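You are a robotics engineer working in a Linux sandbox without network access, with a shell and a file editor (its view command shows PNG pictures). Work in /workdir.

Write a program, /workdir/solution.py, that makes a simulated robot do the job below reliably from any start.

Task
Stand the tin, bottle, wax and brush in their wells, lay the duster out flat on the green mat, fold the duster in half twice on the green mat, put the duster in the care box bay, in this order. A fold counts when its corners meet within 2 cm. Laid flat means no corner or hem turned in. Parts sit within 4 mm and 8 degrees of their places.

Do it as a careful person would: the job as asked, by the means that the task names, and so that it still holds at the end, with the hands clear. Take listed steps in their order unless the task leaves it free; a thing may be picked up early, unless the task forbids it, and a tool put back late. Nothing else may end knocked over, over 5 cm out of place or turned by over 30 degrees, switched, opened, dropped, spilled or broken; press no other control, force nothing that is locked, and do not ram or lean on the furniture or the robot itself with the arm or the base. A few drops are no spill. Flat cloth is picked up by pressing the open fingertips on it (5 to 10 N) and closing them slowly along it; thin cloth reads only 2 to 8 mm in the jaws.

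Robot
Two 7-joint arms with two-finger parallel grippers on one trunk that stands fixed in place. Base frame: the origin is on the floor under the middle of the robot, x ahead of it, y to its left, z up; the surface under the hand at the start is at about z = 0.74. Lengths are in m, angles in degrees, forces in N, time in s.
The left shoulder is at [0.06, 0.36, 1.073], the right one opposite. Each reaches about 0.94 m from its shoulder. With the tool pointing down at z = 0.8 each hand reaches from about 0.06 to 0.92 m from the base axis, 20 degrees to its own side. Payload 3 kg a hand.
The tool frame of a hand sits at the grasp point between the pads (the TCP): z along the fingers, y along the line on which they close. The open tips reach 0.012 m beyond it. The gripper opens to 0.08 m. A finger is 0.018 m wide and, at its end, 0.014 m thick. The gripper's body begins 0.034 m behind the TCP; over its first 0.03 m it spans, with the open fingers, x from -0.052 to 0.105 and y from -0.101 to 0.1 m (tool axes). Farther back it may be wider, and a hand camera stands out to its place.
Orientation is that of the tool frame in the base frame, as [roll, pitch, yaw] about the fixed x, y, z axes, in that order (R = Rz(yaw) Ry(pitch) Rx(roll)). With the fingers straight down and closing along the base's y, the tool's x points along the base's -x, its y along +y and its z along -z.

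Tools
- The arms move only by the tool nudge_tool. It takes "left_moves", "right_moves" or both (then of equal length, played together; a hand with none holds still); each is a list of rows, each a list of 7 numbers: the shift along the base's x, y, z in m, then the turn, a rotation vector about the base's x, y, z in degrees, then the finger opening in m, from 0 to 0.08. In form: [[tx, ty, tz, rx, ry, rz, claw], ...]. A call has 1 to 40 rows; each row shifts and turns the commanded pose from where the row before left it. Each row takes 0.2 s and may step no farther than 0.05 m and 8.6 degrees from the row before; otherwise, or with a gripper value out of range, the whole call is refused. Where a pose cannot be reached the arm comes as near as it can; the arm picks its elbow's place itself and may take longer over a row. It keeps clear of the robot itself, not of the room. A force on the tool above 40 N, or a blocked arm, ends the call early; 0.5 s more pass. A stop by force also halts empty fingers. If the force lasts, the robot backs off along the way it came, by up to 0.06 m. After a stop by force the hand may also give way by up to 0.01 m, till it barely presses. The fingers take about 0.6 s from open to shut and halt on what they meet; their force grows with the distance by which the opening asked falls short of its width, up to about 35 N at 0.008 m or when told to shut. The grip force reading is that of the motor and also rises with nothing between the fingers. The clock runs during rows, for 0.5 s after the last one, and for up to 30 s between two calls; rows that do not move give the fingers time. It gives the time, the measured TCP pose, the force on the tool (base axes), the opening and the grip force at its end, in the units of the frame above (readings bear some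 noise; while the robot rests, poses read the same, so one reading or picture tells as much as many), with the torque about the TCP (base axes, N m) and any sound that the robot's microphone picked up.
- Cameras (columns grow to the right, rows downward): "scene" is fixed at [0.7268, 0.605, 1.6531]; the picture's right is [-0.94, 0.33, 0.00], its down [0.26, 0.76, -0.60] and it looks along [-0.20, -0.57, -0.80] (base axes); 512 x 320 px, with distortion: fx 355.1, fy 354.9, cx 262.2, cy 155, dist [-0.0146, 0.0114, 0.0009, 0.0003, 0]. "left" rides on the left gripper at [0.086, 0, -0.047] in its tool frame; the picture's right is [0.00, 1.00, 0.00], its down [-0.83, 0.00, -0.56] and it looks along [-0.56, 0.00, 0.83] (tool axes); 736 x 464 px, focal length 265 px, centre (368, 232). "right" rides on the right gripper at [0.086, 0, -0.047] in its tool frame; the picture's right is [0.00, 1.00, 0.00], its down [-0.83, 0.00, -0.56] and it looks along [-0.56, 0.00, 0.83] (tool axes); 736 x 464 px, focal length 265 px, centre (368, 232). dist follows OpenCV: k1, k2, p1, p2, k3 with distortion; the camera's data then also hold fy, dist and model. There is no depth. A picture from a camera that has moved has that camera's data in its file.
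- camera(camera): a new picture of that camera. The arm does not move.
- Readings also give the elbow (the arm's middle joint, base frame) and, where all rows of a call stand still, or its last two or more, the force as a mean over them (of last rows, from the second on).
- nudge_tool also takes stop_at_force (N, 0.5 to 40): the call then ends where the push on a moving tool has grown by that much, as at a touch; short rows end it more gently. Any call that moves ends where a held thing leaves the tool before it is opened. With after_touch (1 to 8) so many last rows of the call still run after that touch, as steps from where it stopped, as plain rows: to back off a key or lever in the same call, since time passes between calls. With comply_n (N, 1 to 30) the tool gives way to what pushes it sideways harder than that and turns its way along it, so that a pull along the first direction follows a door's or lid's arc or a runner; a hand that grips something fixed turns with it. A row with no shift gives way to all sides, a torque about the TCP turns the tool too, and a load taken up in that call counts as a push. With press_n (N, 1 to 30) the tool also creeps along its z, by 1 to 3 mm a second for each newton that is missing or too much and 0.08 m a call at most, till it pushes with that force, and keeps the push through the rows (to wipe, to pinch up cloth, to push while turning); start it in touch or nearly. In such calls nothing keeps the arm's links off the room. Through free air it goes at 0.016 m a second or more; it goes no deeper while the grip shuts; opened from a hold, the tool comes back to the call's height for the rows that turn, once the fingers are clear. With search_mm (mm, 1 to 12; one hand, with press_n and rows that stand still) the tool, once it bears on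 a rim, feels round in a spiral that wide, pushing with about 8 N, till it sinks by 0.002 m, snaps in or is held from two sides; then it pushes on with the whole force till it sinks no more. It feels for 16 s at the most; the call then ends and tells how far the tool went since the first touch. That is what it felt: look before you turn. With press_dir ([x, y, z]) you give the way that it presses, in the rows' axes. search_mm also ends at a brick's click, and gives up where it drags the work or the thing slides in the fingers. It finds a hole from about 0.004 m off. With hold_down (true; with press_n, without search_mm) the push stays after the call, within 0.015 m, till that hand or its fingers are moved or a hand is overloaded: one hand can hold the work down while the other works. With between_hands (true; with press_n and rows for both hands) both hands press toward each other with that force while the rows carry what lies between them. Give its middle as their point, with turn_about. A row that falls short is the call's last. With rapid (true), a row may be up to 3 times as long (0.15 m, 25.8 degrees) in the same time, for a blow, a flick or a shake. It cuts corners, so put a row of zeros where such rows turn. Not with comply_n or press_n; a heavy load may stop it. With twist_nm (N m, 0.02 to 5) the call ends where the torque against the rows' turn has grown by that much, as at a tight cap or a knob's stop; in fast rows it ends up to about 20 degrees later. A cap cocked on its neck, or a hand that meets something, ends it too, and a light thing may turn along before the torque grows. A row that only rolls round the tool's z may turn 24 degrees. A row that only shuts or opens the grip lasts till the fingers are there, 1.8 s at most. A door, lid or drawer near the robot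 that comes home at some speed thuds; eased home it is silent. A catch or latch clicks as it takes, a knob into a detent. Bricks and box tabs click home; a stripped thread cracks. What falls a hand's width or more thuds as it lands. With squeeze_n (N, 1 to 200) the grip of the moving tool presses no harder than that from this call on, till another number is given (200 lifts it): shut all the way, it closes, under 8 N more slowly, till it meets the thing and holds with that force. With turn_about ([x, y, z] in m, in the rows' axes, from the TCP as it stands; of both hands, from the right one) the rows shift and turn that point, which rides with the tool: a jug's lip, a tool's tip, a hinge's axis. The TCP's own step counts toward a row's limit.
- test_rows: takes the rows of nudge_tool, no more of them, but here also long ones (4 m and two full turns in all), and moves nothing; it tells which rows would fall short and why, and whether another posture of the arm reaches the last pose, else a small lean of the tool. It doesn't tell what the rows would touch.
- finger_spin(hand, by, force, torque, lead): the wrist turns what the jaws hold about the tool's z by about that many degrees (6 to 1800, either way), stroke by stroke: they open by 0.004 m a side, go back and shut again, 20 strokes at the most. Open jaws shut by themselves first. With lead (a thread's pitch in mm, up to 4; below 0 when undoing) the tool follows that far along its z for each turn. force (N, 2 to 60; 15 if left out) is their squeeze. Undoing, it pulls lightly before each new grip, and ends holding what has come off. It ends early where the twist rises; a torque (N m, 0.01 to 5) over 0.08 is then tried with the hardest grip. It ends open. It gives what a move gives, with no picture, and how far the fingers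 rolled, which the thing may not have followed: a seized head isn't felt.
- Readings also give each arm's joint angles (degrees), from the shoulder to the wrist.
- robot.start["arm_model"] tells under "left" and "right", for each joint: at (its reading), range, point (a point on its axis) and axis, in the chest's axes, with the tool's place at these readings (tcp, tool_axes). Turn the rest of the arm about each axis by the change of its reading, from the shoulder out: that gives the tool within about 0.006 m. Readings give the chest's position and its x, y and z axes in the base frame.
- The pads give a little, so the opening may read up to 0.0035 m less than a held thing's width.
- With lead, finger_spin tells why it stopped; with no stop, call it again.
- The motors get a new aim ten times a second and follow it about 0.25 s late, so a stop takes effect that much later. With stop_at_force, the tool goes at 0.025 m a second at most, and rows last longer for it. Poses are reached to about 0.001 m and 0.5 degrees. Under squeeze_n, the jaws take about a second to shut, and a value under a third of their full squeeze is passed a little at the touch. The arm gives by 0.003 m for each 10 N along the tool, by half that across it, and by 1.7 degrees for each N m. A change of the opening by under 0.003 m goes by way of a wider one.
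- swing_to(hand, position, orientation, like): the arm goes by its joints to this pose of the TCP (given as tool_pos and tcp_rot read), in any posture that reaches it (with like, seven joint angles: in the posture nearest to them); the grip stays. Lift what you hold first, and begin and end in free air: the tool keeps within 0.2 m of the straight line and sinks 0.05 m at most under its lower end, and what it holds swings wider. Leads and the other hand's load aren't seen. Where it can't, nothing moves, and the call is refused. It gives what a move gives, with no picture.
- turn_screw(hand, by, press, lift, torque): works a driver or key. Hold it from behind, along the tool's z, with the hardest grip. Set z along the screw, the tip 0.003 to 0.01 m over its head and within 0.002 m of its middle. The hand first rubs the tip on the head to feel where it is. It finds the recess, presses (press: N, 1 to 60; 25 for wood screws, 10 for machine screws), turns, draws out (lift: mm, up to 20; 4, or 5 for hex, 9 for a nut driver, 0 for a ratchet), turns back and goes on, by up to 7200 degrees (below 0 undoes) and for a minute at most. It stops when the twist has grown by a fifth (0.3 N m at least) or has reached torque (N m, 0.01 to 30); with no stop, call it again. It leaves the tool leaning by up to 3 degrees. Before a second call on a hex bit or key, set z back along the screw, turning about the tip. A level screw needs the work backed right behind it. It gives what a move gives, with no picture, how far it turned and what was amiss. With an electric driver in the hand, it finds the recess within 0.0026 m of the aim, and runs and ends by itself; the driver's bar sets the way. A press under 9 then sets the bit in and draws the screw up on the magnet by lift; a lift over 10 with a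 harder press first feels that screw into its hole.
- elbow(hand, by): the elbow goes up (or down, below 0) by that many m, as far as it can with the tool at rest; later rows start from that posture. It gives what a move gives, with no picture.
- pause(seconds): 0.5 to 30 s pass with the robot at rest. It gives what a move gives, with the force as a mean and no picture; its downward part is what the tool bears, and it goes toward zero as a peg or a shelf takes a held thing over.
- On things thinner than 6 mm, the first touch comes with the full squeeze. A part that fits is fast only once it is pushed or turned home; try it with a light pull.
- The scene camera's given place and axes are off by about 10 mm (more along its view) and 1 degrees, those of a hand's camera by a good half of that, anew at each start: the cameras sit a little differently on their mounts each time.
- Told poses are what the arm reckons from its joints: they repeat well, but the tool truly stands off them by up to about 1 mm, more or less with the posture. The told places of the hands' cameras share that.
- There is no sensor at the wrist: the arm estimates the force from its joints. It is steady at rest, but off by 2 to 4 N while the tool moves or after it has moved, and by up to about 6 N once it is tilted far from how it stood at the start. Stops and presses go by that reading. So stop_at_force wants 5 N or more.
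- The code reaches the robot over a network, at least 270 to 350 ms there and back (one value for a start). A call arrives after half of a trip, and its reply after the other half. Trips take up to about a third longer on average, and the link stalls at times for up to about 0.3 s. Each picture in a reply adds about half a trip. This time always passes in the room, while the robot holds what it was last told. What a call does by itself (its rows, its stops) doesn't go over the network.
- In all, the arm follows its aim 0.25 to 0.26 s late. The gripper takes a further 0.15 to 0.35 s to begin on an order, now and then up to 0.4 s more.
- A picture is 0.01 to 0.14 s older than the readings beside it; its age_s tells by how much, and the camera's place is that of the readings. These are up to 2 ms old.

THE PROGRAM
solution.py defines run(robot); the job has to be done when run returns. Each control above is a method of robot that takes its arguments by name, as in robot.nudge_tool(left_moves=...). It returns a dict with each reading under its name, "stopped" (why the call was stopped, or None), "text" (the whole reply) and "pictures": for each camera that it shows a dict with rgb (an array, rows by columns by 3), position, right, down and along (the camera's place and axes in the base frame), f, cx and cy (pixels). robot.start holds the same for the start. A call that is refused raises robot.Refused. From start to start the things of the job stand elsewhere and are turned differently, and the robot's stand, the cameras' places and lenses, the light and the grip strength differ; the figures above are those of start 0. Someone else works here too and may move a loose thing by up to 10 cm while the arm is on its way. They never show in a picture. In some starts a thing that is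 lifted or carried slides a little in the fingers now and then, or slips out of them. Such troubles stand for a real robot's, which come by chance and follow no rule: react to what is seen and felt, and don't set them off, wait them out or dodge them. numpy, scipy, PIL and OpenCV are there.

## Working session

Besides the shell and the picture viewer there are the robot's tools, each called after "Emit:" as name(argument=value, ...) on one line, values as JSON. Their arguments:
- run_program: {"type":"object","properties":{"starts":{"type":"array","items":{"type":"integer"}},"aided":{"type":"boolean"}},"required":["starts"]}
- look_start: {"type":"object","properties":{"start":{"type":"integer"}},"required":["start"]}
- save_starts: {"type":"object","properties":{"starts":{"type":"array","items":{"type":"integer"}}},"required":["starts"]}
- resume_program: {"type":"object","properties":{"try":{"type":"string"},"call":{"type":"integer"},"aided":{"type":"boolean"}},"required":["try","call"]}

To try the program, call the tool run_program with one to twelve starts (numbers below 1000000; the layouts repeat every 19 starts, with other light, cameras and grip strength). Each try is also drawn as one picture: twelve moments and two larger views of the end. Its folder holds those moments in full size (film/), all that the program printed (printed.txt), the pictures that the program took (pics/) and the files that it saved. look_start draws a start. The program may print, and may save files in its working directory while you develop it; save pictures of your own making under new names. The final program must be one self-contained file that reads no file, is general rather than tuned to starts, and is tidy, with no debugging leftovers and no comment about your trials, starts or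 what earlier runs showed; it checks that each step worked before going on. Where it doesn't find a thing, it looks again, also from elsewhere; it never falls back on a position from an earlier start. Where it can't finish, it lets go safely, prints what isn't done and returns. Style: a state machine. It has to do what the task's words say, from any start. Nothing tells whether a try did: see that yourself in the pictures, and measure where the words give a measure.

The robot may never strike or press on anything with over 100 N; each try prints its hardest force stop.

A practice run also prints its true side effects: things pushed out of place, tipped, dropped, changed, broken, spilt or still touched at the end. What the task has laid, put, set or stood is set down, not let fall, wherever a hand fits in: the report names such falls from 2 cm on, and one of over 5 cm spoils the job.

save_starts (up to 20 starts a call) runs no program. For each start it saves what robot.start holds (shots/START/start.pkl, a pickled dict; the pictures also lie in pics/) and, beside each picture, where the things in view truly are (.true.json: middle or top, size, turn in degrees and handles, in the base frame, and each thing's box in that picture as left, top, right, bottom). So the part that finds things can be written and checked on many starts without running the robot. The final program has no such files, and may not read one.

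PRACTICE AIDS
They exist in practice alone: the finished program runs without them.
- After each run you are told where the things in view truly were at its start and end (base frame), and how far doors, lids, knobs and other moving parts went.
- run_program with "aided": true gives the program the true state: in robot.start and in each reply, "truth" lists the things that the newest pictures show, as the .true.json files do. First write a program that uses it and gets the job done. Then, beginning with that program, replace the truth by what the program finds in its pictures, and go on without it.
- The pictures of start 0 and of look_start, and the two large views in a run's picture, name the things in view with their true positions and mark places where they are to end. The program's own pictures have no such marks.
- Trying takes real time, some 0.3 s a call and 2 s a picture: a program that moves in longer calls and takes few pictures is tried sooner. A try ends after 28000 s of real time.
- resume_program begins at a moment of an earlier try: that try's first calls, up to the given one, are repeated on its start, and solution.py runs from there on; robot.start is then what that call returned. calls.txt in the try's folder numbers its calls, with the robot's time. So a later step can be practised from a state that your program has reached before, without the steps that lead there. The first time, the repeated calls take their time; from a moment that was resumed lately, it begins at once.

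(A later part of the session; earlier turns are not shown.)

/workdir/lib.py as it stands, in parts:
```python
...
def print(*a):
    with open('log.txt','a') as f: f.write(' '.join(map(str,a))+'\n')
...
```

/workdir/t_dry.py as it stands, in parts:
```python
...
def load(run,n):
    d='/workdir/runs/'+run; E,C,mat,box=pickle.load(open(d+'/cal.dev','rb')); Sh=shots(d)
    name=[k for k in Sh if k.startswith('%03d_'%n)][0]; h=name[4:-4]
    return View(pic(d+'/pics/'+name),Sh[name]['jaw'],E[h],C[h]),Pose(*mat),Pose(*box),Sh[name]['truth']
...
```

View /workdir/v/m.png

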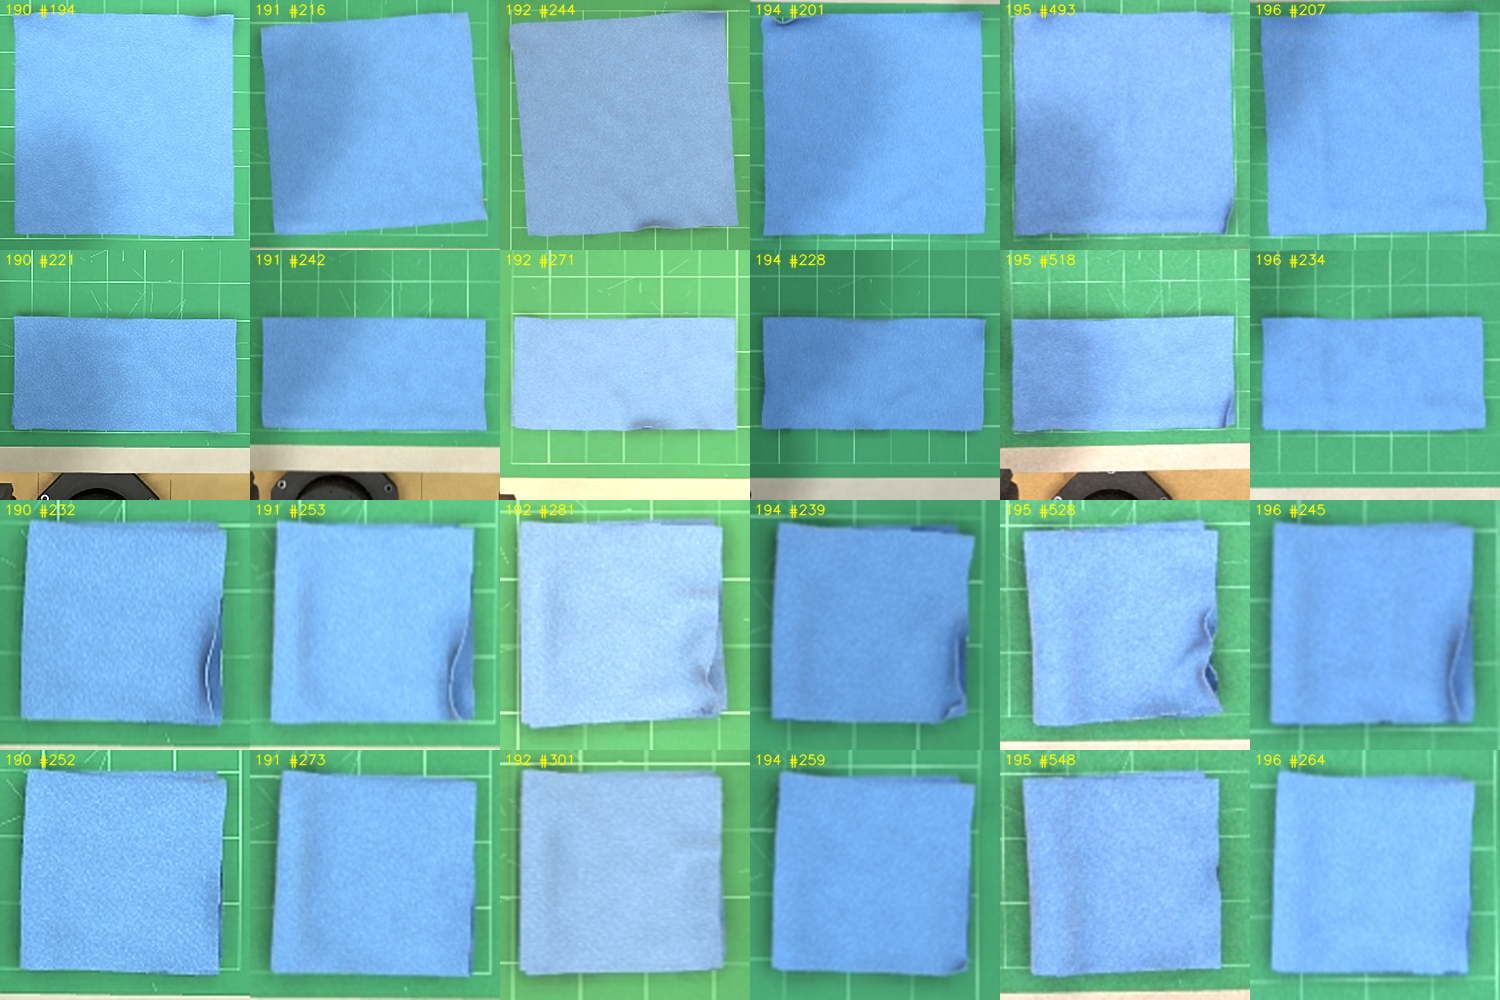

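```bash
cd /workdir && python3 stages.py 081_start{199,200,202,204,206,208}; for s in 191 192 195 208 206 196 202; do echo == $s; cat runs/081_start$s/printed.txt; grep -n -i -E "stop|left the|force" runs/081_start$s/calls.txt | head; done
```

```text
081_start199 [(347, 298, 297, 0.64, -0.25), (362, 300, 150, 0.58, -0.25), (373, 300, 150, 0.58, -0.25), (384, 154, 151, 0.58, -0.33), (404, 152, 150, 0.58, -0.33)]
081_start200 [(190, 306, 306, 0.7, -0.26), (206, 307, 154, 0.63, -0.26), (217, 305, 154, 0.64, -0.26), (228, 158, 157, 0.63, -0.34), (248, 159, 157, 0.63, -0.34)]
081_start202 [(220, 290, 289, 0.61, -0.14), (235, 292, 144, 0.52, -0.14), (247, 291, 144, 0.52, -0.14), (258, 148, 147, 0.52, -0.22), (277, 147, 147, 0.52, -0.23)]
081_start204 [(337, 292, 289, 0.69, -0.11), (351, 292, 148, 0.63, -0.11), (362, 292, 146, 0.63, -0.11), (373, 150, 147, 0.63, -0.19), (392, 150, 148, 0.63, -0.2)]
081_start206 [(210, 293, 293, 0.65, -0.22), (226, 294, 146, 0.59, -0.21), (237, 292, 147, 0.59, -0.2), (248, 150, 148, 0.59, -0.28), (259, 150, 148, 0.63, -0.16), (280, 150, 148, 0.63, -0.17), (300, 107, 29, 0.75, 0.08)]
081_start208 [(206, 295, 294, 0.57, -0.19), (222, 296, 147, 0.49, -0.18), (233, 295, 145, 0.49, -0.18), (244, 149, 149, 0.49, -0.26), (265, 149, 149, 0.5, -0.26)]
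== 191
Setback: stopped in row 18 (left hand): the held thing left the tool; the commanded pose is now the measured one
Setback: stopped in row 7 (left hand): the held thing left the tool; the commanded pose is now the measured one
The job is done.
== 192
Setback: the box is not where it was
Setback: the brush is not in sight
Setback: stopped in row 8 (left hand): the held thing left the tool; the commanded pose is now the measured one
Setback: the fingers did not take up the cloth
The job is done.
== 195
Setback: the hand met something over the tin
Setback: stopped in row 13 (left hand): the held thing left the tool; the commanded pose is now the measured one
Setback: stopped in row 8 (left hand): the held thing left the tool; the commanded pose is now the measured one
Setback: stopped in row 8 (left hand): the held thing left the tool; the commanded pose is now the measured one
The job is done.
== 208
Setback: the wax is not in sight
Setback: stopped in row 13 (right hand): the force on the tool passed its limit at 40 N (the readings are from after the stop); the commanded pose is now the measured one
The job is done.
== 206
Setback: the wax is not in sight
Setback: the wax is not in sight
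Setback: the brush is not where it was
The job is done.
== 196
Setback: the hand met something over the brush
The job is done.
== 202
Setback: the fingers did not take up the cloth
The job is done.
```

View /workdir/v/m.png

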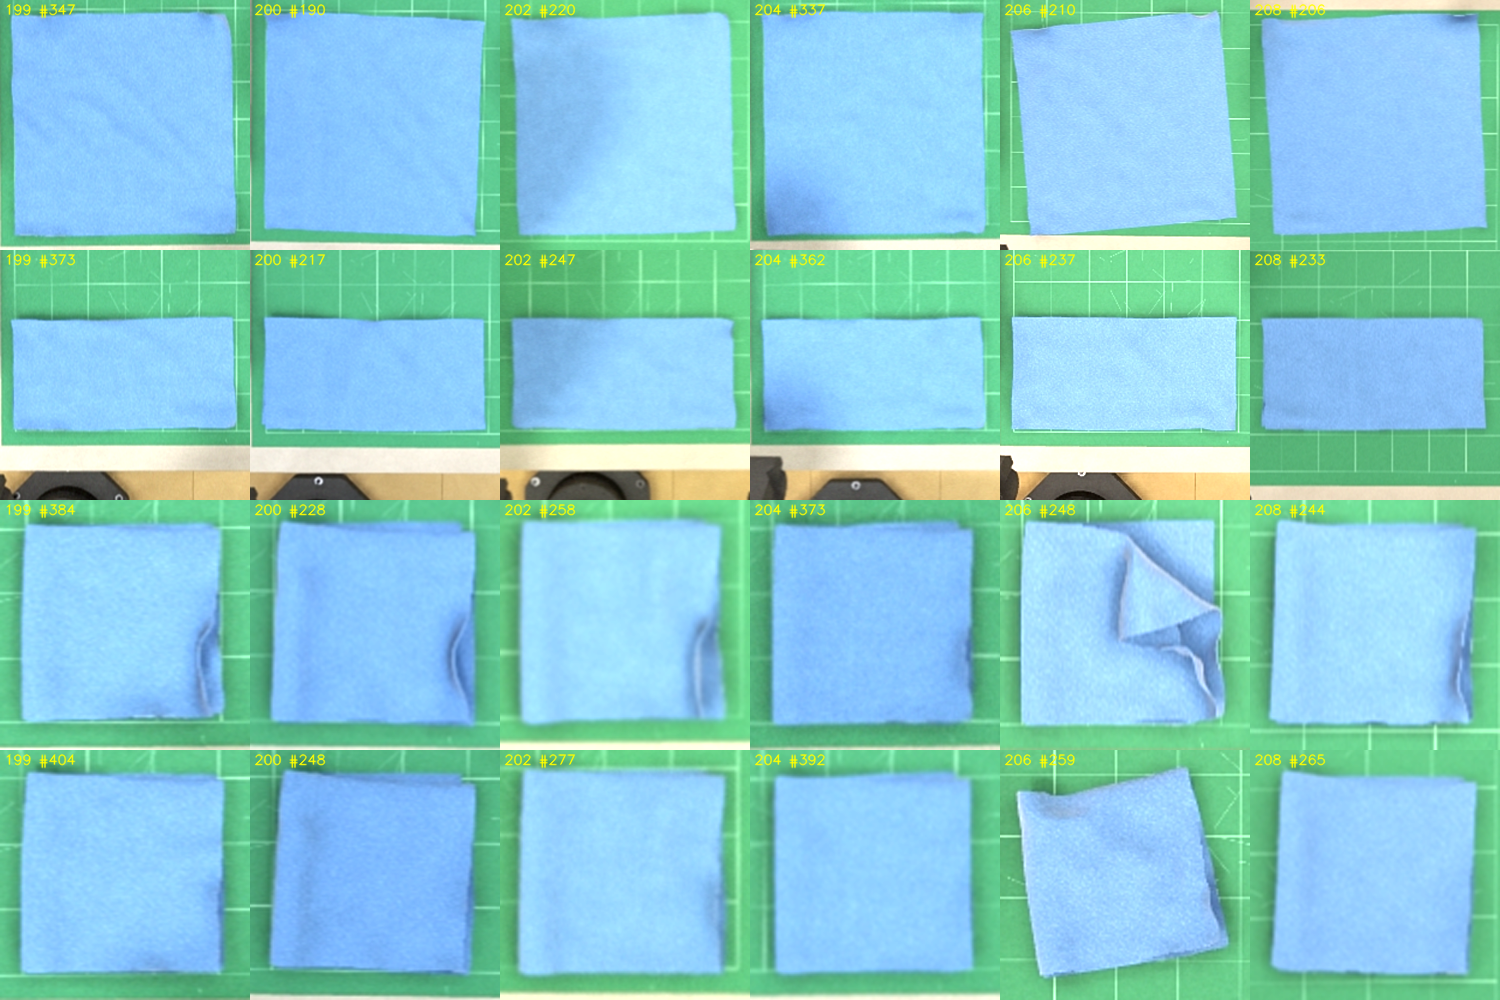

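```bash
cd /workdir && for s in 191 192 195 208; do echo == $s; python3 - <<EOF
import glob,json,os
L=[l.split() for l in open('runs/081_start$s/calls.txt') if l[0].isdigit()]
print(' '.join(f"{l[0]}:{float(l[1]):.0f}{l[3][0].upper() if l[3]!='nudge_tool' else ''}" for l in L[:200]))
print([ (os.path.basename(f)[:5], [round(x,2) for x in json.load(open(f))['position']]) for f in sorted(glob.glob('runs/081_start$s/pics/*.json'))][3:45])
EOF
done; head -3 runs/081_start191/calls.txt
```

```text
== 191
1:3 2:7 3:7C 4:12 5:12C 6:17 7:21 8:22C 9:26 10:26C 11:32T 12:37 13:37C 14:40T 15:41 16:45 17:47 18:52 19:54 20:56 21:60 22:61C 23:64T 24:67 25:68C 26:70T 27:72 28:75 29:77 30:80 31:81C 32:83 33:83C 34:85 35:87 36:89 37:90 38:93 39:95 40:97 41:100 42:101C 43:104T 44:107 45:107C 46:110T 47:111 48:115 49:117 50:121 51:122C 52:124 53:124C 54:126 55:128 56:130 57:132 58:134 59:137 60:139 61:142 62:142C 63:144T 64:147 65:148C 66:150T 67:151 68:155 69:156 70:161 71:161C 72:163 73:164C 74:166 75:168 76:173 77:174 78:176 79:179 80:181 81:183 82:188 83:188C 84:189T 85:198 86:198C 87:200T 88:202 89:205 90:207 91:210 92:212 93:214 94:222 95:223C 96:224T 97:233 98:234C 99:235T 100:237 101:240 102:242 103:247 104:247C 105:249 106:250C 107:251 108:253 109:255 110:257 111:260 112:262 113:264 114:273 115:273C 116:278 117:284 118:284C 119:285T 120:290 121:290C 122:291C 123:294 124:299 125:303 126:310 127:313 128:317 129:325 130:330 131:332 132:334 133:338 134:342 135:343C 136:344T 137:349 138:349C 139:350C 140:353 141:364 142:368 143:371 144:375 145:377 146:383 147:385 148:387 149:391 150:396 151:396C 152:397T 153:402 154:402C 155:403C 156:405 157:411 158:415 159:417 160:420 161:426 162:429 163:431 164:433 165:437 166:442 167:442C 168:443T 169:449 170:451 171:454 172:456 173:460 174:464 175:464C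 176:465T 177:470 178:470C 179:471C 180:474 181:483 182:485 183:487 184:494 185:496 186:498 187:502 188:507 189:507C 190:514 191:516 192:522 193:524 194:530 195:532 196:538 197:540 198:548 199:548C 200:554
[('004_r', [0.59, -0.18, 1.07]), ('006_r', [0.53, -0.15, 1.14]), ('011_l', [0.57, 0.25, 1.05]), ('014_l', [0.53, 0.16, 1.12]), ('018_l', [0.44, 0.1, 0.88]), ('031_l', [0.61, 0.2, 1.13]), ('035_l', [0.73, 0.27, 0.89]), ('043_l', [0.84, 0.34, 0.85]), ('045_l', [0.84, 0.34, 0.84]), ('057_l', [0.6, 0.2, 1.13]), ('061_l', [0.5, 0.16, 0.91]), ('069_l', [0.86, 0.21, 0.88]), ('071_l', [0.86, 0.21, 0.86]), ('082_l', [0.6, 0.2, 1.13]), ('086_l', [0.53, 0.18, 0.89]), ('093_l', [0.77, 0.25, 0.86]), ('095_l', [0.77, 0.25, 0.84]), ('108_l', [0.6, 0.2, 1.13]), ('112_l', [0.53, 0.28, 0.89]), ('123_l', [0.56, 0.02, 1.16]), ('126_l', [0.53, 0.28, 0.89]), ('133_l', [0.77, 0.03, 0.86]), ('136_l', [0.78, 0.03, 0.84]), ('146_l', [0.56, 0.02, 1.16]), ('150_r', [0.55, -0.13, 1.16]), ('153_l', [0.5, 0.03, 0.87]), ('154_r', [0.84, -0.12, 0.87]), ('170_r', [0.55, -0.13, 1.16]), ('174_l', [0.49, -0.03, 0.89]), ('175_r', [0.76, -0.35, 0.89]), ('189_r', [0.55, -0.13, 1.16]), ('192_l', [0.47, 0.05, 0.89]), ('193_r', [0.5, -0.33, 0.87]), ('207_r', [0.55, -0.13, 1.16]), ('216_r', [0.54, -0.13, 1.16]), ('219_l', [0.59, 0.05, 0.89]), ('220_r', [0.62, -0.34, 0.89]), ('231_r', [0.55, -0.13, 1.16]), ('242_r', [0.54, -0.13, 1.16]), ('245_r', [0.42, 0.0, 0.89]), ('253_r', [0.55, -0.13, 1.16]), ('270_l', [0.56, 0.02, 1.16])]
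== 192
1:3 2:5S 3:9 4:9C 5:13 6:14C 7:19 8:22 9:23C 10:27 11:27C 12:34T 13:41 14:42C 15:44T 16:46 17:49 18:51 19:56 20:56C 21:58 22:58C 23:60 24:62 25:64 26:65 27:68 28:70 29:72 30:80 31:80C 32:83T 33:86 34:86C 35:89T 36:90 37:93 38:95 39:100 40:100C 41:102 42:102C 43:104 44:106 45:107 46:109 47:111 48:113 49:115 50:118 51:118C 52:121T 53:124 54:124C 55:126T 56:128 57:131 58:133 59:137 60:137C 61:142 62:144 63:145 64:147 65:150 66:150C 67:155 68:155C 69:156C 70:156C 71:159 72:160C 73:164 74:164C 75:170 76:173 77:174C 78:178 79:178C 80:182T 81:187 82:188C 83:189T 84:191 85:194 86:196 87:202 88:202C 89:204 90:204C 91:206 92:208 93:210 94:212 95:214 96:217 97:218 98:225 99:225C 100:228 101:229C 102:230T 103:235 104:236C 105:237T 106:238 107:242 108:244 109:247 110:249 111:250 112:255 113:255C 114:272 115:272T 116:276 117:277C 118:289T 119:290 120:294 121:296 122:300 123:300C 124:302 125:302C 126:304 127:306 128:308 129:309 130:314 131:317S 132:322 133:322C 134:324T 135:330 136:330C 137:332T 138:333 139:336 140:339 141:343 142:343C 143:345 144:346C 145:347 146:349 147:351 148:352 149:355 150:358 151:359 152:364 153:364C 154:369 155:374 156:374C 157:375T 158:380 159:380C 160:381C 161:383 162:390 163:391 164:393 165:395 166:397 167:400 168:405 169:405C 170:410 171:415 172:415C 173:416T 174:421 175:421C 176:422C 177:424 178:436 179:442 180:445 181:448 182:455 183:461 184:463 185:465 186:470 187:471S 188:475 189:476C 190:476T 191:482 192:482C 193:483C 194:485 195:496 196:500 197:502 198:507 199:509 200:515
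[('005_r', [0.55, -0.26, 1.07]), ('007_r', [0.49, -0.23, 1.14]), ('011_l', [0.53, 0.16, 1.05]), ('014_l', [0.49, 0.07, 1.12]), ('019_l', [0.36, 0.11, 0.93]), ('027_l', [0.7, 0.15, 0.9]), ('029_l', [0.7, 0.15, 0.88]), ('041_l', [0.5, 0.02, 1.16]), ('045_l', [0.51, 0.23, 0.91]), ('053_l', [0.81, 0.12, 0.88]), ('055_l', [0.82, 0.11, 0.86]), ('066_l', [0.5, 0.02, 1.16]), ('070_l', [0.52, -0.17, 0.94]), ('078_l', [0.74, 0.07, 0.91]), ('085_l', [0.56, 0.1, 1.13]), ('088_l', [0.34, 0.64, 1.07]), ('089_r', [0.34, -0.64, 1.07]), ('090_s', [0.94, -0.61, 1.51]), ('092_r', [0.57, -0.35, 1.07]), ('094_r', [0.51, -0.32, 1.14]), ('098_l', [0.58, 0.15, 1.05]), ('100_l', [0.54, 0.05, 1.12]), ('104_l', [0.45, -0.09, 0.89]), ('111_l', [0.68, 0.17, 0.86]), ('113_l', [0.68, 0.17, 0.85]), ('124_l', [0.59, 0.2, 1.13]), ('126_l', [0.55, 0.02, 1.16]), ('130_l', [0.38, 0.08, 0.91]), ('140_l', [0.53, 0.24, 1.18]), ('145_r', [0.5, -0.09, 0.84]), ('152_r', [0.64, 0.19, 0.9]), ('154_r', [0.65, 0.19, 0.88]), ('164_l', [0.53, 0.24, 1.18]), ('167_l', [0.55, 0.22, 0.92]), ('174_l', [0.76, 0.19, 0.88]), ('176_l', [0.76, 0.18, 0.87]), ('186_l', [0.53, 0.24, 1.18]), ('189_r', [0.49, -0.23, 1.16]), ('192_l', [0.58, -0.02, 0.88]), ('193_r', [0.72, -0.36, 0.88]), ('204_l', [0.61, 0.07, 1.11]), ('207_r', [0.49, -0.23, 1.17])]
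== 195
1:3 2:7 3:7C 4:11 5:12C 6:17 7:21 8:21C 9:25 10:26C 11:32T 12:40 13:40C 14:42T 15:44 16:47 17:48 18:56 19:57C 20:59T 21:62 22:62C 23:64T 24:66 25:69 26:71 27:75 28:77 29:79 30:82 31:82C 32:86T 33:95 34:95C 35:98T 36:100 37:103 38:106 39:108 40:110 41:112 42:120 43:121C 44:124T 45:132 46:133C 47:137T 48:138 49:142 50:144 51:146 52:148 53:150 54:158 55:159C 56:161T 57:169 58:170C 59:172T 60:173 61:176 62:178 63:182 64:182C 65:184 66:184C 67:186 68:188 69:206 70:208 71:210 72:213 73:215 74:217 75:225 76:225C 77:228T 78:231 79:231C 80:233T 81:235 82:238 83:240 84:244 85:245C 86:247 87:247C 88:249 89:251 90:252 91:254 92:257 93:259 94:261 95:264 96:264C 97:267T 98:269 99:270C 100:271T 101:273 102:276 103:278 104:282 105:283C 106:285 107:285C 108:287 109:289 110:291 111:292 112:295 113:298 114:299 115:302 116:303C 117:304T 118:308 119:308C 120:310T 121:312 122:315 123:317 124:322 125:322C 126:324 127:324C 128:326 129:328 130:330 131:331 132:334 133:337 134:338 135:341 136:342C 137:347 138:352 139:352C 140:353T 141:359 142:359C 143:360C 144:362 145:372 146:380 147:382 148:386 149:393 150:397 151:399 152:401 153:405 154:409 155:410C 156:411T 157:416 158:416C 159:417C 160:420 161:427 162:437 163:440 164:443 165:446 166:452 167:454 168:456 169:460 170:465 171:465C 172:466T 173:471 174:471C 175:472C 176:474 177:481 178:485 179:487 180:490 181:496 182:498 183:500 184:502 185:507 186:508S 187:513 188:513C 189:514T 190:519 191:519C 192:520C 193:523 194:534 195:536 196:539 197:545 198:547 199:549 200:550
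[('004_r', [0.64, -0.16, 1.07]), ('006_r', [0.58, -0.13, 1.14]), ('011_l', [0.62, 0.26, 1.05]), ('014_l', [0.58, 0.17, 1.12]), ('019_l', [0.49, 0.3, 0.89]), ('027_l', [0.66, 0.2, 1.13]), ('031_l', [0.65, 0.43, 0.88]), ('043_l', [0.62, 0.02, 1.16]), ('047_l', [0.65, 0.2, 0.89]), ('059_l', [0.6, 0.24, 1.18]), ('063_l', [0.64, 0.21, 0.89]), ('075_l', [0.68, 0.06, 1.11]), ('079_l', [0.62, 0.2, 0.89]), ('086_l', [0.79, 0.2, 0.85]), ('088_l', [0.79, 0.2, 0.84]), ('101_l', [0.68, 0.07, 1.11]), ('105_l', [0.7, 0.43, 0.93]), ('112_l', [0.88, 0.26, 0.9]), ('114_l', [0.88, 0.26, 0.88]), ('124_l', [0.68, 0.07, 1.11]), ('127_l', [0.62, -0.05, 0.94]), ('134_l', [0.85, 0.16, 0.91]), ('136_l', [0.85, 0.16, 0.9]), ('146_l', [0.68, 0.07, 1.11]), ('150_l', [0.51, 0.14, 0.94]), ('156_l', [0.85, 0.11, 0.91]), ('158_l', [0.85, 0.11, 0.89]), ('168_l', [0.68, 0.06, 1.11]), ('172_r', [0.6, -0.13, 1.16]), ('175_l', [0.68, 0.0, 0.87]), ('176_r', [0.82, -0.35, 0.89]), ('191_r', [0.6, -0.13, 1.16]), ('194_l', [0.77, 0.12, 0.89]), ('195_r', [0.55, -0.2, 0.89]), ('209_r', [0.6, -0.13, 1.16]), ('212_l', [0.51, 0.08, 0.89]), ('213_r', [0.5, -0.28, 0.87]), ('228_r', [0.6, -0.13, 1.16]), ('231_l', [0.56, 0.11, 0.89]), ('232_r', [0.52, -0.27, 0.89]), ('244_r', [0.6, -0.13, 1.16]), ('246_r', [0.85, 0.03, 0.91])]
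== 208
1:3 2:7 3:7C 4:11 5:12C 6:17 7:21 8:21C 9:25 10:26C 11:32T 12:40 13:40C 14:43T 15:44 16:47 17:50 18:54 19:54C 20:56 21:56C 22:58 23:60 24:62 25:64 26:66 27:69 28:71 29:78 30:78C 31:81T 32:89 33:89C 34:92T 35:93 36:96 37:98 38:103 39:103C 40:105 41:105C 42:107 43:109 44:111 45:112 46:115 47:118 48:119 49:127 50:128C 51:131 52:131C 53:134T 54:137 55:137C 56:139T 57:141 58:144 59:146 60:151 61:151C 62:153 63:153C 64:155 65:157 66:159 67:161 68:163 69:166 70:167 71:172 72:172C 73:178 74:178T 75:183 76:184C 77:185T 78:187 79:190 80:192 81:196 82:197C 83:199 84:199C 85:201 86:202 87:204 88:206 89:209 90:212 91:213 92:218 93:223 94:223C 95:228 96:233 97:234C 98:234T 99:240 100:240C 101:241C 102:243 103:249 104:255 105:257 106:261 107:270 108:274 109:277 110:278 111:283 112:287 113:287C 114:288T 115:294 116:294C 117:295C 118:297 119:305 120:307 121:311 122:316 123:319 124:321 125:322 126:327 127:331 128:332C 129:332T 130:338 131:338C 132:339C 133:341 134:348 135:349 136:351 137:353 138:354 139:357 140:359S 141:363 142:364C 143:369 144:374S 145:379 146:379C 147:380T 148:385 149:385C 150:386C 151:388 152:396 153:398 154:401 155:405 156:407 157:409 158:411 159:415 160:419 161:420C 162:420T 163:427 164:429 165:432 166:434 167:440 168:443 169:444C 170:444T 171:450 172:450C 173:450C 174:453 175:461 176:463 177:465 178:471 179:473 180:475 181:480 182:484 183:484C 184:491 185:493 186:499 187:501 188:506 189:508 190:514 191:517 192:524 193:524C 194:531 195:531C 196:534 197:538 198:540 199:544 200:546
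[('004_r', [0.5, -0.22, 1.07]), ('006_r', [0.44, -0.19, 1.14]), ('011_l', [0.48, 0.19, 1.05]), ('014_l', [0.44, 0.1, 1.12]), ('019_l', [0.33, 0.11, 0.88]), ('027_l', [0.62, 0.16, 0.85]), ('029_l', [0.62, 0.16, 0.84]), ('041_l', [0.45, 0.06, 1.16]), ('045_l', [0.3, 0.21, 0.93]), ('053_l', [0.64, 0.1, 0.9]), ('055_l', [0.64, 0.1, 0.88]), ('067_l', [0.45, 0.07, 1.16]), ('069_l', [0.51, 0.15, 1.13]), ('073_l', [0.5, -0.02, 0.89]), ('080_l', [0.68, 0.2, 0.86]), ('082_l', [0.68, 0.2, 0.84]), ('093_l', [0.51, 0.14, 1.13]), ('099_r', [0.38, 0.01, 0.89]), ('106_r', [0.68, -0.03, 0.86]), ('108_r', [0.68, -0.03, 0.85]), ('120_l', [0.51, 0.14, 1.13]), ('123_r', [0.45, -0.18, 1.16]), ('127_l', [0.56, -0.03, 0.89]), ('128_r', [0.69, -0.38, 0.87]), ('143_r', [0.45, -0.18, 1.16]), ('146_l', [0.42, -0.12, 0.87]), ('147_r', [0.68, -0.41, 0.87]), ('160_r', [0.45, -0.18, 1.16]), ('163_l', [0.43, 0.02, 0.89]), ('164_r', [0.41, -0.36, 0.89]), ('176_l', [0.47, -0.04, 1.16]), ('180_r', [0.45, -0.18, 1.16]), ('184_l', [0.42, 0.05, 0.89]), ('185_r', [0.42, -0.33, 0.89]), ('197_r', [0.45, -0.18, 1.16]), ('206_r', [0.45, -0.18, 1.16]), ('210_l', [0.56, 0.01, 0.89]), ('211_r', [0.57, -0.38, 0.89]), ('222_r', [0.45, -0.18, 1.16]), ('233_r', [0.45, -0.18, 1.16]), ('236_r', [0.37, -0.04, 0.89]), ('244_r', [0.45, -0.18, 1.16])]
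1 3.0 s nudge_tool
2 6.8 s nudge_tool
3 7.2 s camera
```

```bash
cd /workdir && grep -n "^class \|^    def " solution.py | sed -n 60,200p
```

```text
1130:    def skew(self):
1135:    def shift_to(self, other, spot, shift=np.zeros(3), radius=0.045):
1148:    def correction(self, close, spot):
1176:class Bench:
1179:    def __init__(self, robot, arms):
1187:    def picture(self, hand):
1191:    def look(self, hand, pose):
1200:    def survey(self, attempt):
1229:    def overview(self, attempt):
1240:    def move_box(self, box):
1244:    def note_parts(self, views):
1264:    def in_well(self, name, views):
1273:class Seating:
1276:    def __init__(self, bench, part):
1281:    def plan(self):
1302:    def pick(self):
1325:    def carry(self):
1332:    def sight(self):
1354:    def set_down(self):
1379:    def check_seat(self):
1393:    def let_go(self):
1400:    def put_back(self):
1468:class Cloth:
1471:    def __init__(self, bench):
1478:    def on_mat(self, x, y, z=TABLE_Z):
1482:    def leftward(self):
1486:    def laying(self, near, length, low):
1494:    def obstacles(self):
1497:    def look(self, spot=None):
1512:    def reaching(self, hand, p, yaw):
1521:    def posed(self, way):
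1529:    def touching(self, hold):
1534:    def workable(self, holds, way_on=lambda poses: []):
1554:    def misses_at(self, p):
1557:    def pinch(self, holds):
1588:    def failed_holds(self):
1591:    def close(self, hands, settle, **options):
1608:    def rub(self, holds, way, force):
1619:    def stroke(self, hand, hold):
1625:    def stroke_corner(self, corner, outward, bite=CORNER_STROKE):
1634:    def carry(self, way, step):
1642:    def let_go(self, ahead=None):
1652:    def skimming(self, hand, p):
1659:    def put_down(self):
1674:    def draw_out(self):
1695:class Spreading:
1698:    def __init__(self, cloth):
1702:    def choose(self):
1713:    def is_stuck(self):
1717:    def step(self):
1733:    def unfold(self):
1743:    def slide(self):
1754:    def lies_open(self):
1760:    def lies_wrong_side_up(self, doubt):
1768:    def slack(self):
1777:    def stretch(self):
1792:    def turn_out(self):
1798:    def tip_hold(self, p, outward, flip=1):
1803:    def hem_hold(self, hand, p, outward, bite=HEM_BITE):
1808:    def is_last_fold(self, *points):
1814:    def hem_lifts(self):
1839:    def tip_lifts(self):
1861:    def overreach(self, lift, near, aside):
1867:    def foot(self, lift):
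1873:    def rise(self, lift, poses):
1882:    def span(self):
1885:    def pull_taut(self, heading):
1890:    def lay_by_two(self, lift):
1913:class Folding:
1916:    def __init__(self, cloth):
1919:    def lies_folded(self, folds, neatly=False):
1937:    def is_still_folded(self, neatly):
1944:    def lies_on_mat(self):
1948:    def lies_in_bay(self):
1953:    def side_points(self, share):
1958:    def first_holds(self):
1969:    def fold_once(self, holds):
1982:    def smooth_corners(self):
1988:    def fold_again(self):
2009:    def smooth(self):
2015:    def corner_hold(self):
2021:    def draw_left(self):
2033:    def stow(self):
2066:class GiveUp(Exception):
2070:class Job:
2073:    def __init__(self, robot):
2082:    def run(self):
2097:    def is_fussy(self):
2100:    def survey(self):
2104:    def review(self):
2108:    def choose_part(self):
2117:    def pick_part(self):
2122:    def carry_part(self):
2126:    def seat_part(self):
2130:    def check_seat(self):
2134:    def judge_duster(self):
2148:    def judge_flatness(self):
2162:    def judge_folds(self):
2174:    def count(self, step, anew=False):
2185:    def spread_duster(self):
2190:    def turn_duster_over(self):
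2195:    def turn_out_corner(self):
2200:    def stretch_duster(self):
2205:    def slide_duster(self):
2210:    def fold_once(self):
2219:    def smooth_corners(self):
2224:    def fold_again(self):
2230:    def draw_duster(self):
2235:    def smooth_duster(self):
2240:    def unfold_duster(self):
2246:    def stow_duster(self):
2250:    def check_bay(self):
2257:    def recover(self):
2262:    def free_hands(self):
2270:    def give_up(self):
2274:    def finish(self):
2278:    def report(self):
```

```bash
cd /workdir && python3 - <<'EOF'
import cv2,glob,numpy as np
sel=[(191,18),(191,31),(191,112),(191,123),(192,130),(192,140),(195,31),(195,43),(195,59),(195,75),(208,163),(208,176)]
ims=[]
for s,n in sel:
    im=cv2.imread(glob.glob(f'runs/081_start{s}/pics/{n:03d}_*.png')[0]); im=cv2.resize(im,(490,309),interpolation=cv2.INTER_AREA)
    cv2.putText(im,f'{s} #{n}',(4,16),0,0.55,(0,255,255),1,cv2.LINE_AA); ims.append(im)
cv2.imwrite('v/m.png',np.vstack([np.hstack(ims[i:i+3]) for i in range(0,12,3)]))
EOF
sed -n 1273,1412p solution.py
```

```text
class Seating:
    """Takes one part to its well, or first to the bay where no single grip will do."""

    def __init__(self, bench, part):
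        self.bench, self.arms, self.part = bench, bench.arms, part
        self.transfer = self.planner = self.held = self.grip = None
        self.to_well = True

    def plan(self):
        bench, part, before = self.bench, self.part, self.transfer
        self.planner, pose = Planner(bench.box, bench.parts, bench.duster), bench.parts[part.name]
        for righting in (None, 180, 70, 0):
            self.to_well = righting is None
            transfers = (self.planner.to_well(part, pose) if self.to_well
                         else self.planner.to_bay(part, pose, righting))
            if before:
                transfers.sort(key=lambda t: t.cost + (t.hand != before.hand)
                               + norm(turn_of(t.pick.R @ before.pick.R.T)) / 60)
            for transfer in transfers[:12]:
                route = self.planner.route(part, transfer, transfer.place)
                if route and (righting != 180 or self.planner.to_well(part, transfer.goal)):
                    self.arms.park(OTHER[transfer.hand])
                    way = [*self.arms.overhead(**{transfer.hand: transfer.pick}),
                           *[{transfer.hand: pose} for pose in route]]
                    if self.arms.can_follow(*way):
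                        self.transfer = transfer
                        return
        raise Setback(f"no grip is open on the {part.name}")

    def pick(self):
        """Look at the part from just above until it stays where it is, and grip it."""
        bench, arms, part = self.bench, self.arms, self.part
        self.plan()
        for _ in range(5):
            expected, before = bench.parts[part.name], self.transfer
            view = bench.look(before.hand, raised(before.pick, 0.07))
            pose, sure = find_part(part, [view], bench.box, expected.p, 0.15)
            if sure < SEEN:
                raise Setback(f"the {part.name} is not where it was")
            bench.parts[part.name] = pose
            self.plan()
            if self.transfer.hand == before.hand and norm(self.transfer.pick.p - before.pick.p) < 0.015:
                break
        hand, pick, width = self.transfer.hand, self.transfer.pick, self.transfer.width
        arms.move({hand: raised(pick, 0.06), hand + "_jaw": width + 0.014}, still(hand))
        if arms.feel({hand: pick}, step=0.01, stop_at_force=9):
            raise Setback(f"the hand met something over the {part.name}")
        arms.move({hand + "_jaw": 0}, still(hand))
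        self.held = chain(inverse(self.transfer.place), self.transfer.goal)
        if not -0.006 < arms.width(hand) - width < 0.004:
            raise Setback(f"the {part.name} is not squarely in the jaws")

    def carry(self):
        hand = self.transfer.hand
        route = self.planner.route(self.part, self.transfer, self.transfer.place)
        if route is None:
            raise Setback(f"no way is open for the {self.part.name}")
        self.arms.move(*[{hand: pose} for pose in route[:-1]], still(hand), step=0.03)

    def sight(self):
        """The tool pose that stands the part at its goal, from one picture of the part and the box."""
        bench, part, hand = self.bench, self.part, self.transfer.hand
        if self.arms.width(hand) < self.transfer.width / 2:
            raise Setback(f"the {part.name} has slipped out of the jaws")
        view, now = bench.picture(hand), self.arms.pose(hand)
        x, y, z = now.R.T
        slides = np.array([[*0.003 * x, 0, 0, 0], [*0.003 * z, 0, 0, 0], [0, 0, 0, *4 * y],
                           [*0.0007 * y, 0, 0, 0], [0, 0, 0, *0.5 * x], [0, 0, 0, *0.5 * z]])
        pose, sure = max((part.fit([view], chain(now, self.held), slides, reaches, 0.45)
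                          for reaches in ((5, 3, 2), (16, 10, 5, 3, 2))), key=lambda fit: fit[1])
        for name in (*bench.seated, part.name):
            view.hide(placed(pose if name == part.name else bench.parts[name], PARTS[name].corners))
        box, share = fit_box([view], bench.box, STANDING, (8, 5, 3, 2))
        if sure > SEEN:
            self.held = chain(inverse(now), pose)
        if share < 0.35:
            raise Setback("the box is not where it was")
        goal = chain(box, chain(inverse(self.planner.box), self.transfer.goal))
        bench.move_box(level_pose(*box.p[:2], bearing(box.R[:, 0])))
        return chain(Pose(goal.p, self.transfer.goal.R), inverse(self.held))

    def set_down(self):
        """Lower the part until it is down and level; one that ends cocked is tried towards its low end."""
        arms, hand = self.arms, self.transfer.hand
        place, aside = self.sight(), np.zeros(3)
        for _ in range(4):
            arms.move({hand: Pose(at_height(place.p, arms.aim[hand].p[2]), place.R)},
                      {hand: raised(place, WELL_DEPTH + 0.007)}, still(hand), step=0.02)
            place = self.sight()
            place = Pose(place.p + aside, place.R)
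            lowest = self.planner.release_pose(place, self.transfer.width)
            arms.move({hand: raised(place, WELL_DEPTH + 0.004)}, still(hand))
            arms.feel({hand: lowest}, step=0.003, stop_at_force=7)
            if self.to_well and arms.pose(hand).p[2] > place.p[2] + 0.008:
                arms.feel(still(hand), press_n=8, search_mm=5, press_dir=[0, 0, -1])
            tilt = np.cross(turn_of(arms.pose(hand).R @ place.R.T), UP)
            if not self.to_well or (arms.pose(hand).p[2] < place.p[2] + 0.008 and norm(tilt) < 3):
                break
            aside += 0.0015 * unit(tilt) * (norm(tilt) >= 3)
            arms.move({hand: raised(arms.aim[hand], 0.008)})
        else:
            raise Setback(f"the {self.part.name} does not go into its well")
        self.grip = arms.aim[hand]
        self.let_go()
        self.bench.parts[self.part.name] = self.transfer.goal

    def check_seat(self):
        """Touch the top of the part with shut fingers; one that stands proud is gripped again."""
        arms, hand, goal = self.arms, self.transfer.hand, self.transfer.goal
        touch = resting_on(self.grip, finger_points(0), goal.p[2] + self.part.size[2])
        arms.move({hand: raised(touch, 0.04)}, {hand + "_jaw": 0}, {hand: raised(touch, 0.016)}, still(hand))
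        arms.feel({hand: raised(touch, -0.004)}, step=0.003, stop_at_force=7)
        proud = arms.pose(hand).p[2] - touch.p[2]
        arms.move({hand: raised(touch, 0.04)}, {hand + "_jaw": self.transfer.width + RELEASE_GAP})
        if proud > PROUD:
            arms.move({hand: self.grip}, {hand + "_jaw": 0}, still(hand), step=0.01)
            self.held = chain(inverse(self.grip), goal)
            raise Setback(f"the {self.part.name} stands cocked in its well")
        self.bench.seated.add(self.part.name)

    def let_go(self):
        arms, hand = self.arms, self.transfer.hand
        arms.move({hand + "_jaw": max(self.transfer.width, arms.width(hand)) + RELEASE_GAP}, still(hand))
        self.held = None
        arms.move({hand: raised(arms.aim[hand], 0.03), "step": 0.01},
                  {hand: raised(arms.aim[hand], 0.07)})

    def put_back(self):
        """Set a part that is still in the jaws down where it was picked up."""
        if self.held is None:
            return
        arms, hand, pick = self.arms, self.transfer.hand, self.transfer.pick
        if arms.width(hand) > 0.005 and norm(arms.aim[hand].p - pick.p) > 0.01:
            above = arms.overhead(**{hand: raised(pick, 0.025)})
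            arms.feel(*above, step=0.03)
            arms.feel({hand: pick}, step=0.005, stop_at_force=7)
        self.let_go()


# ------------------------------------------------------------------ holding the duster
```

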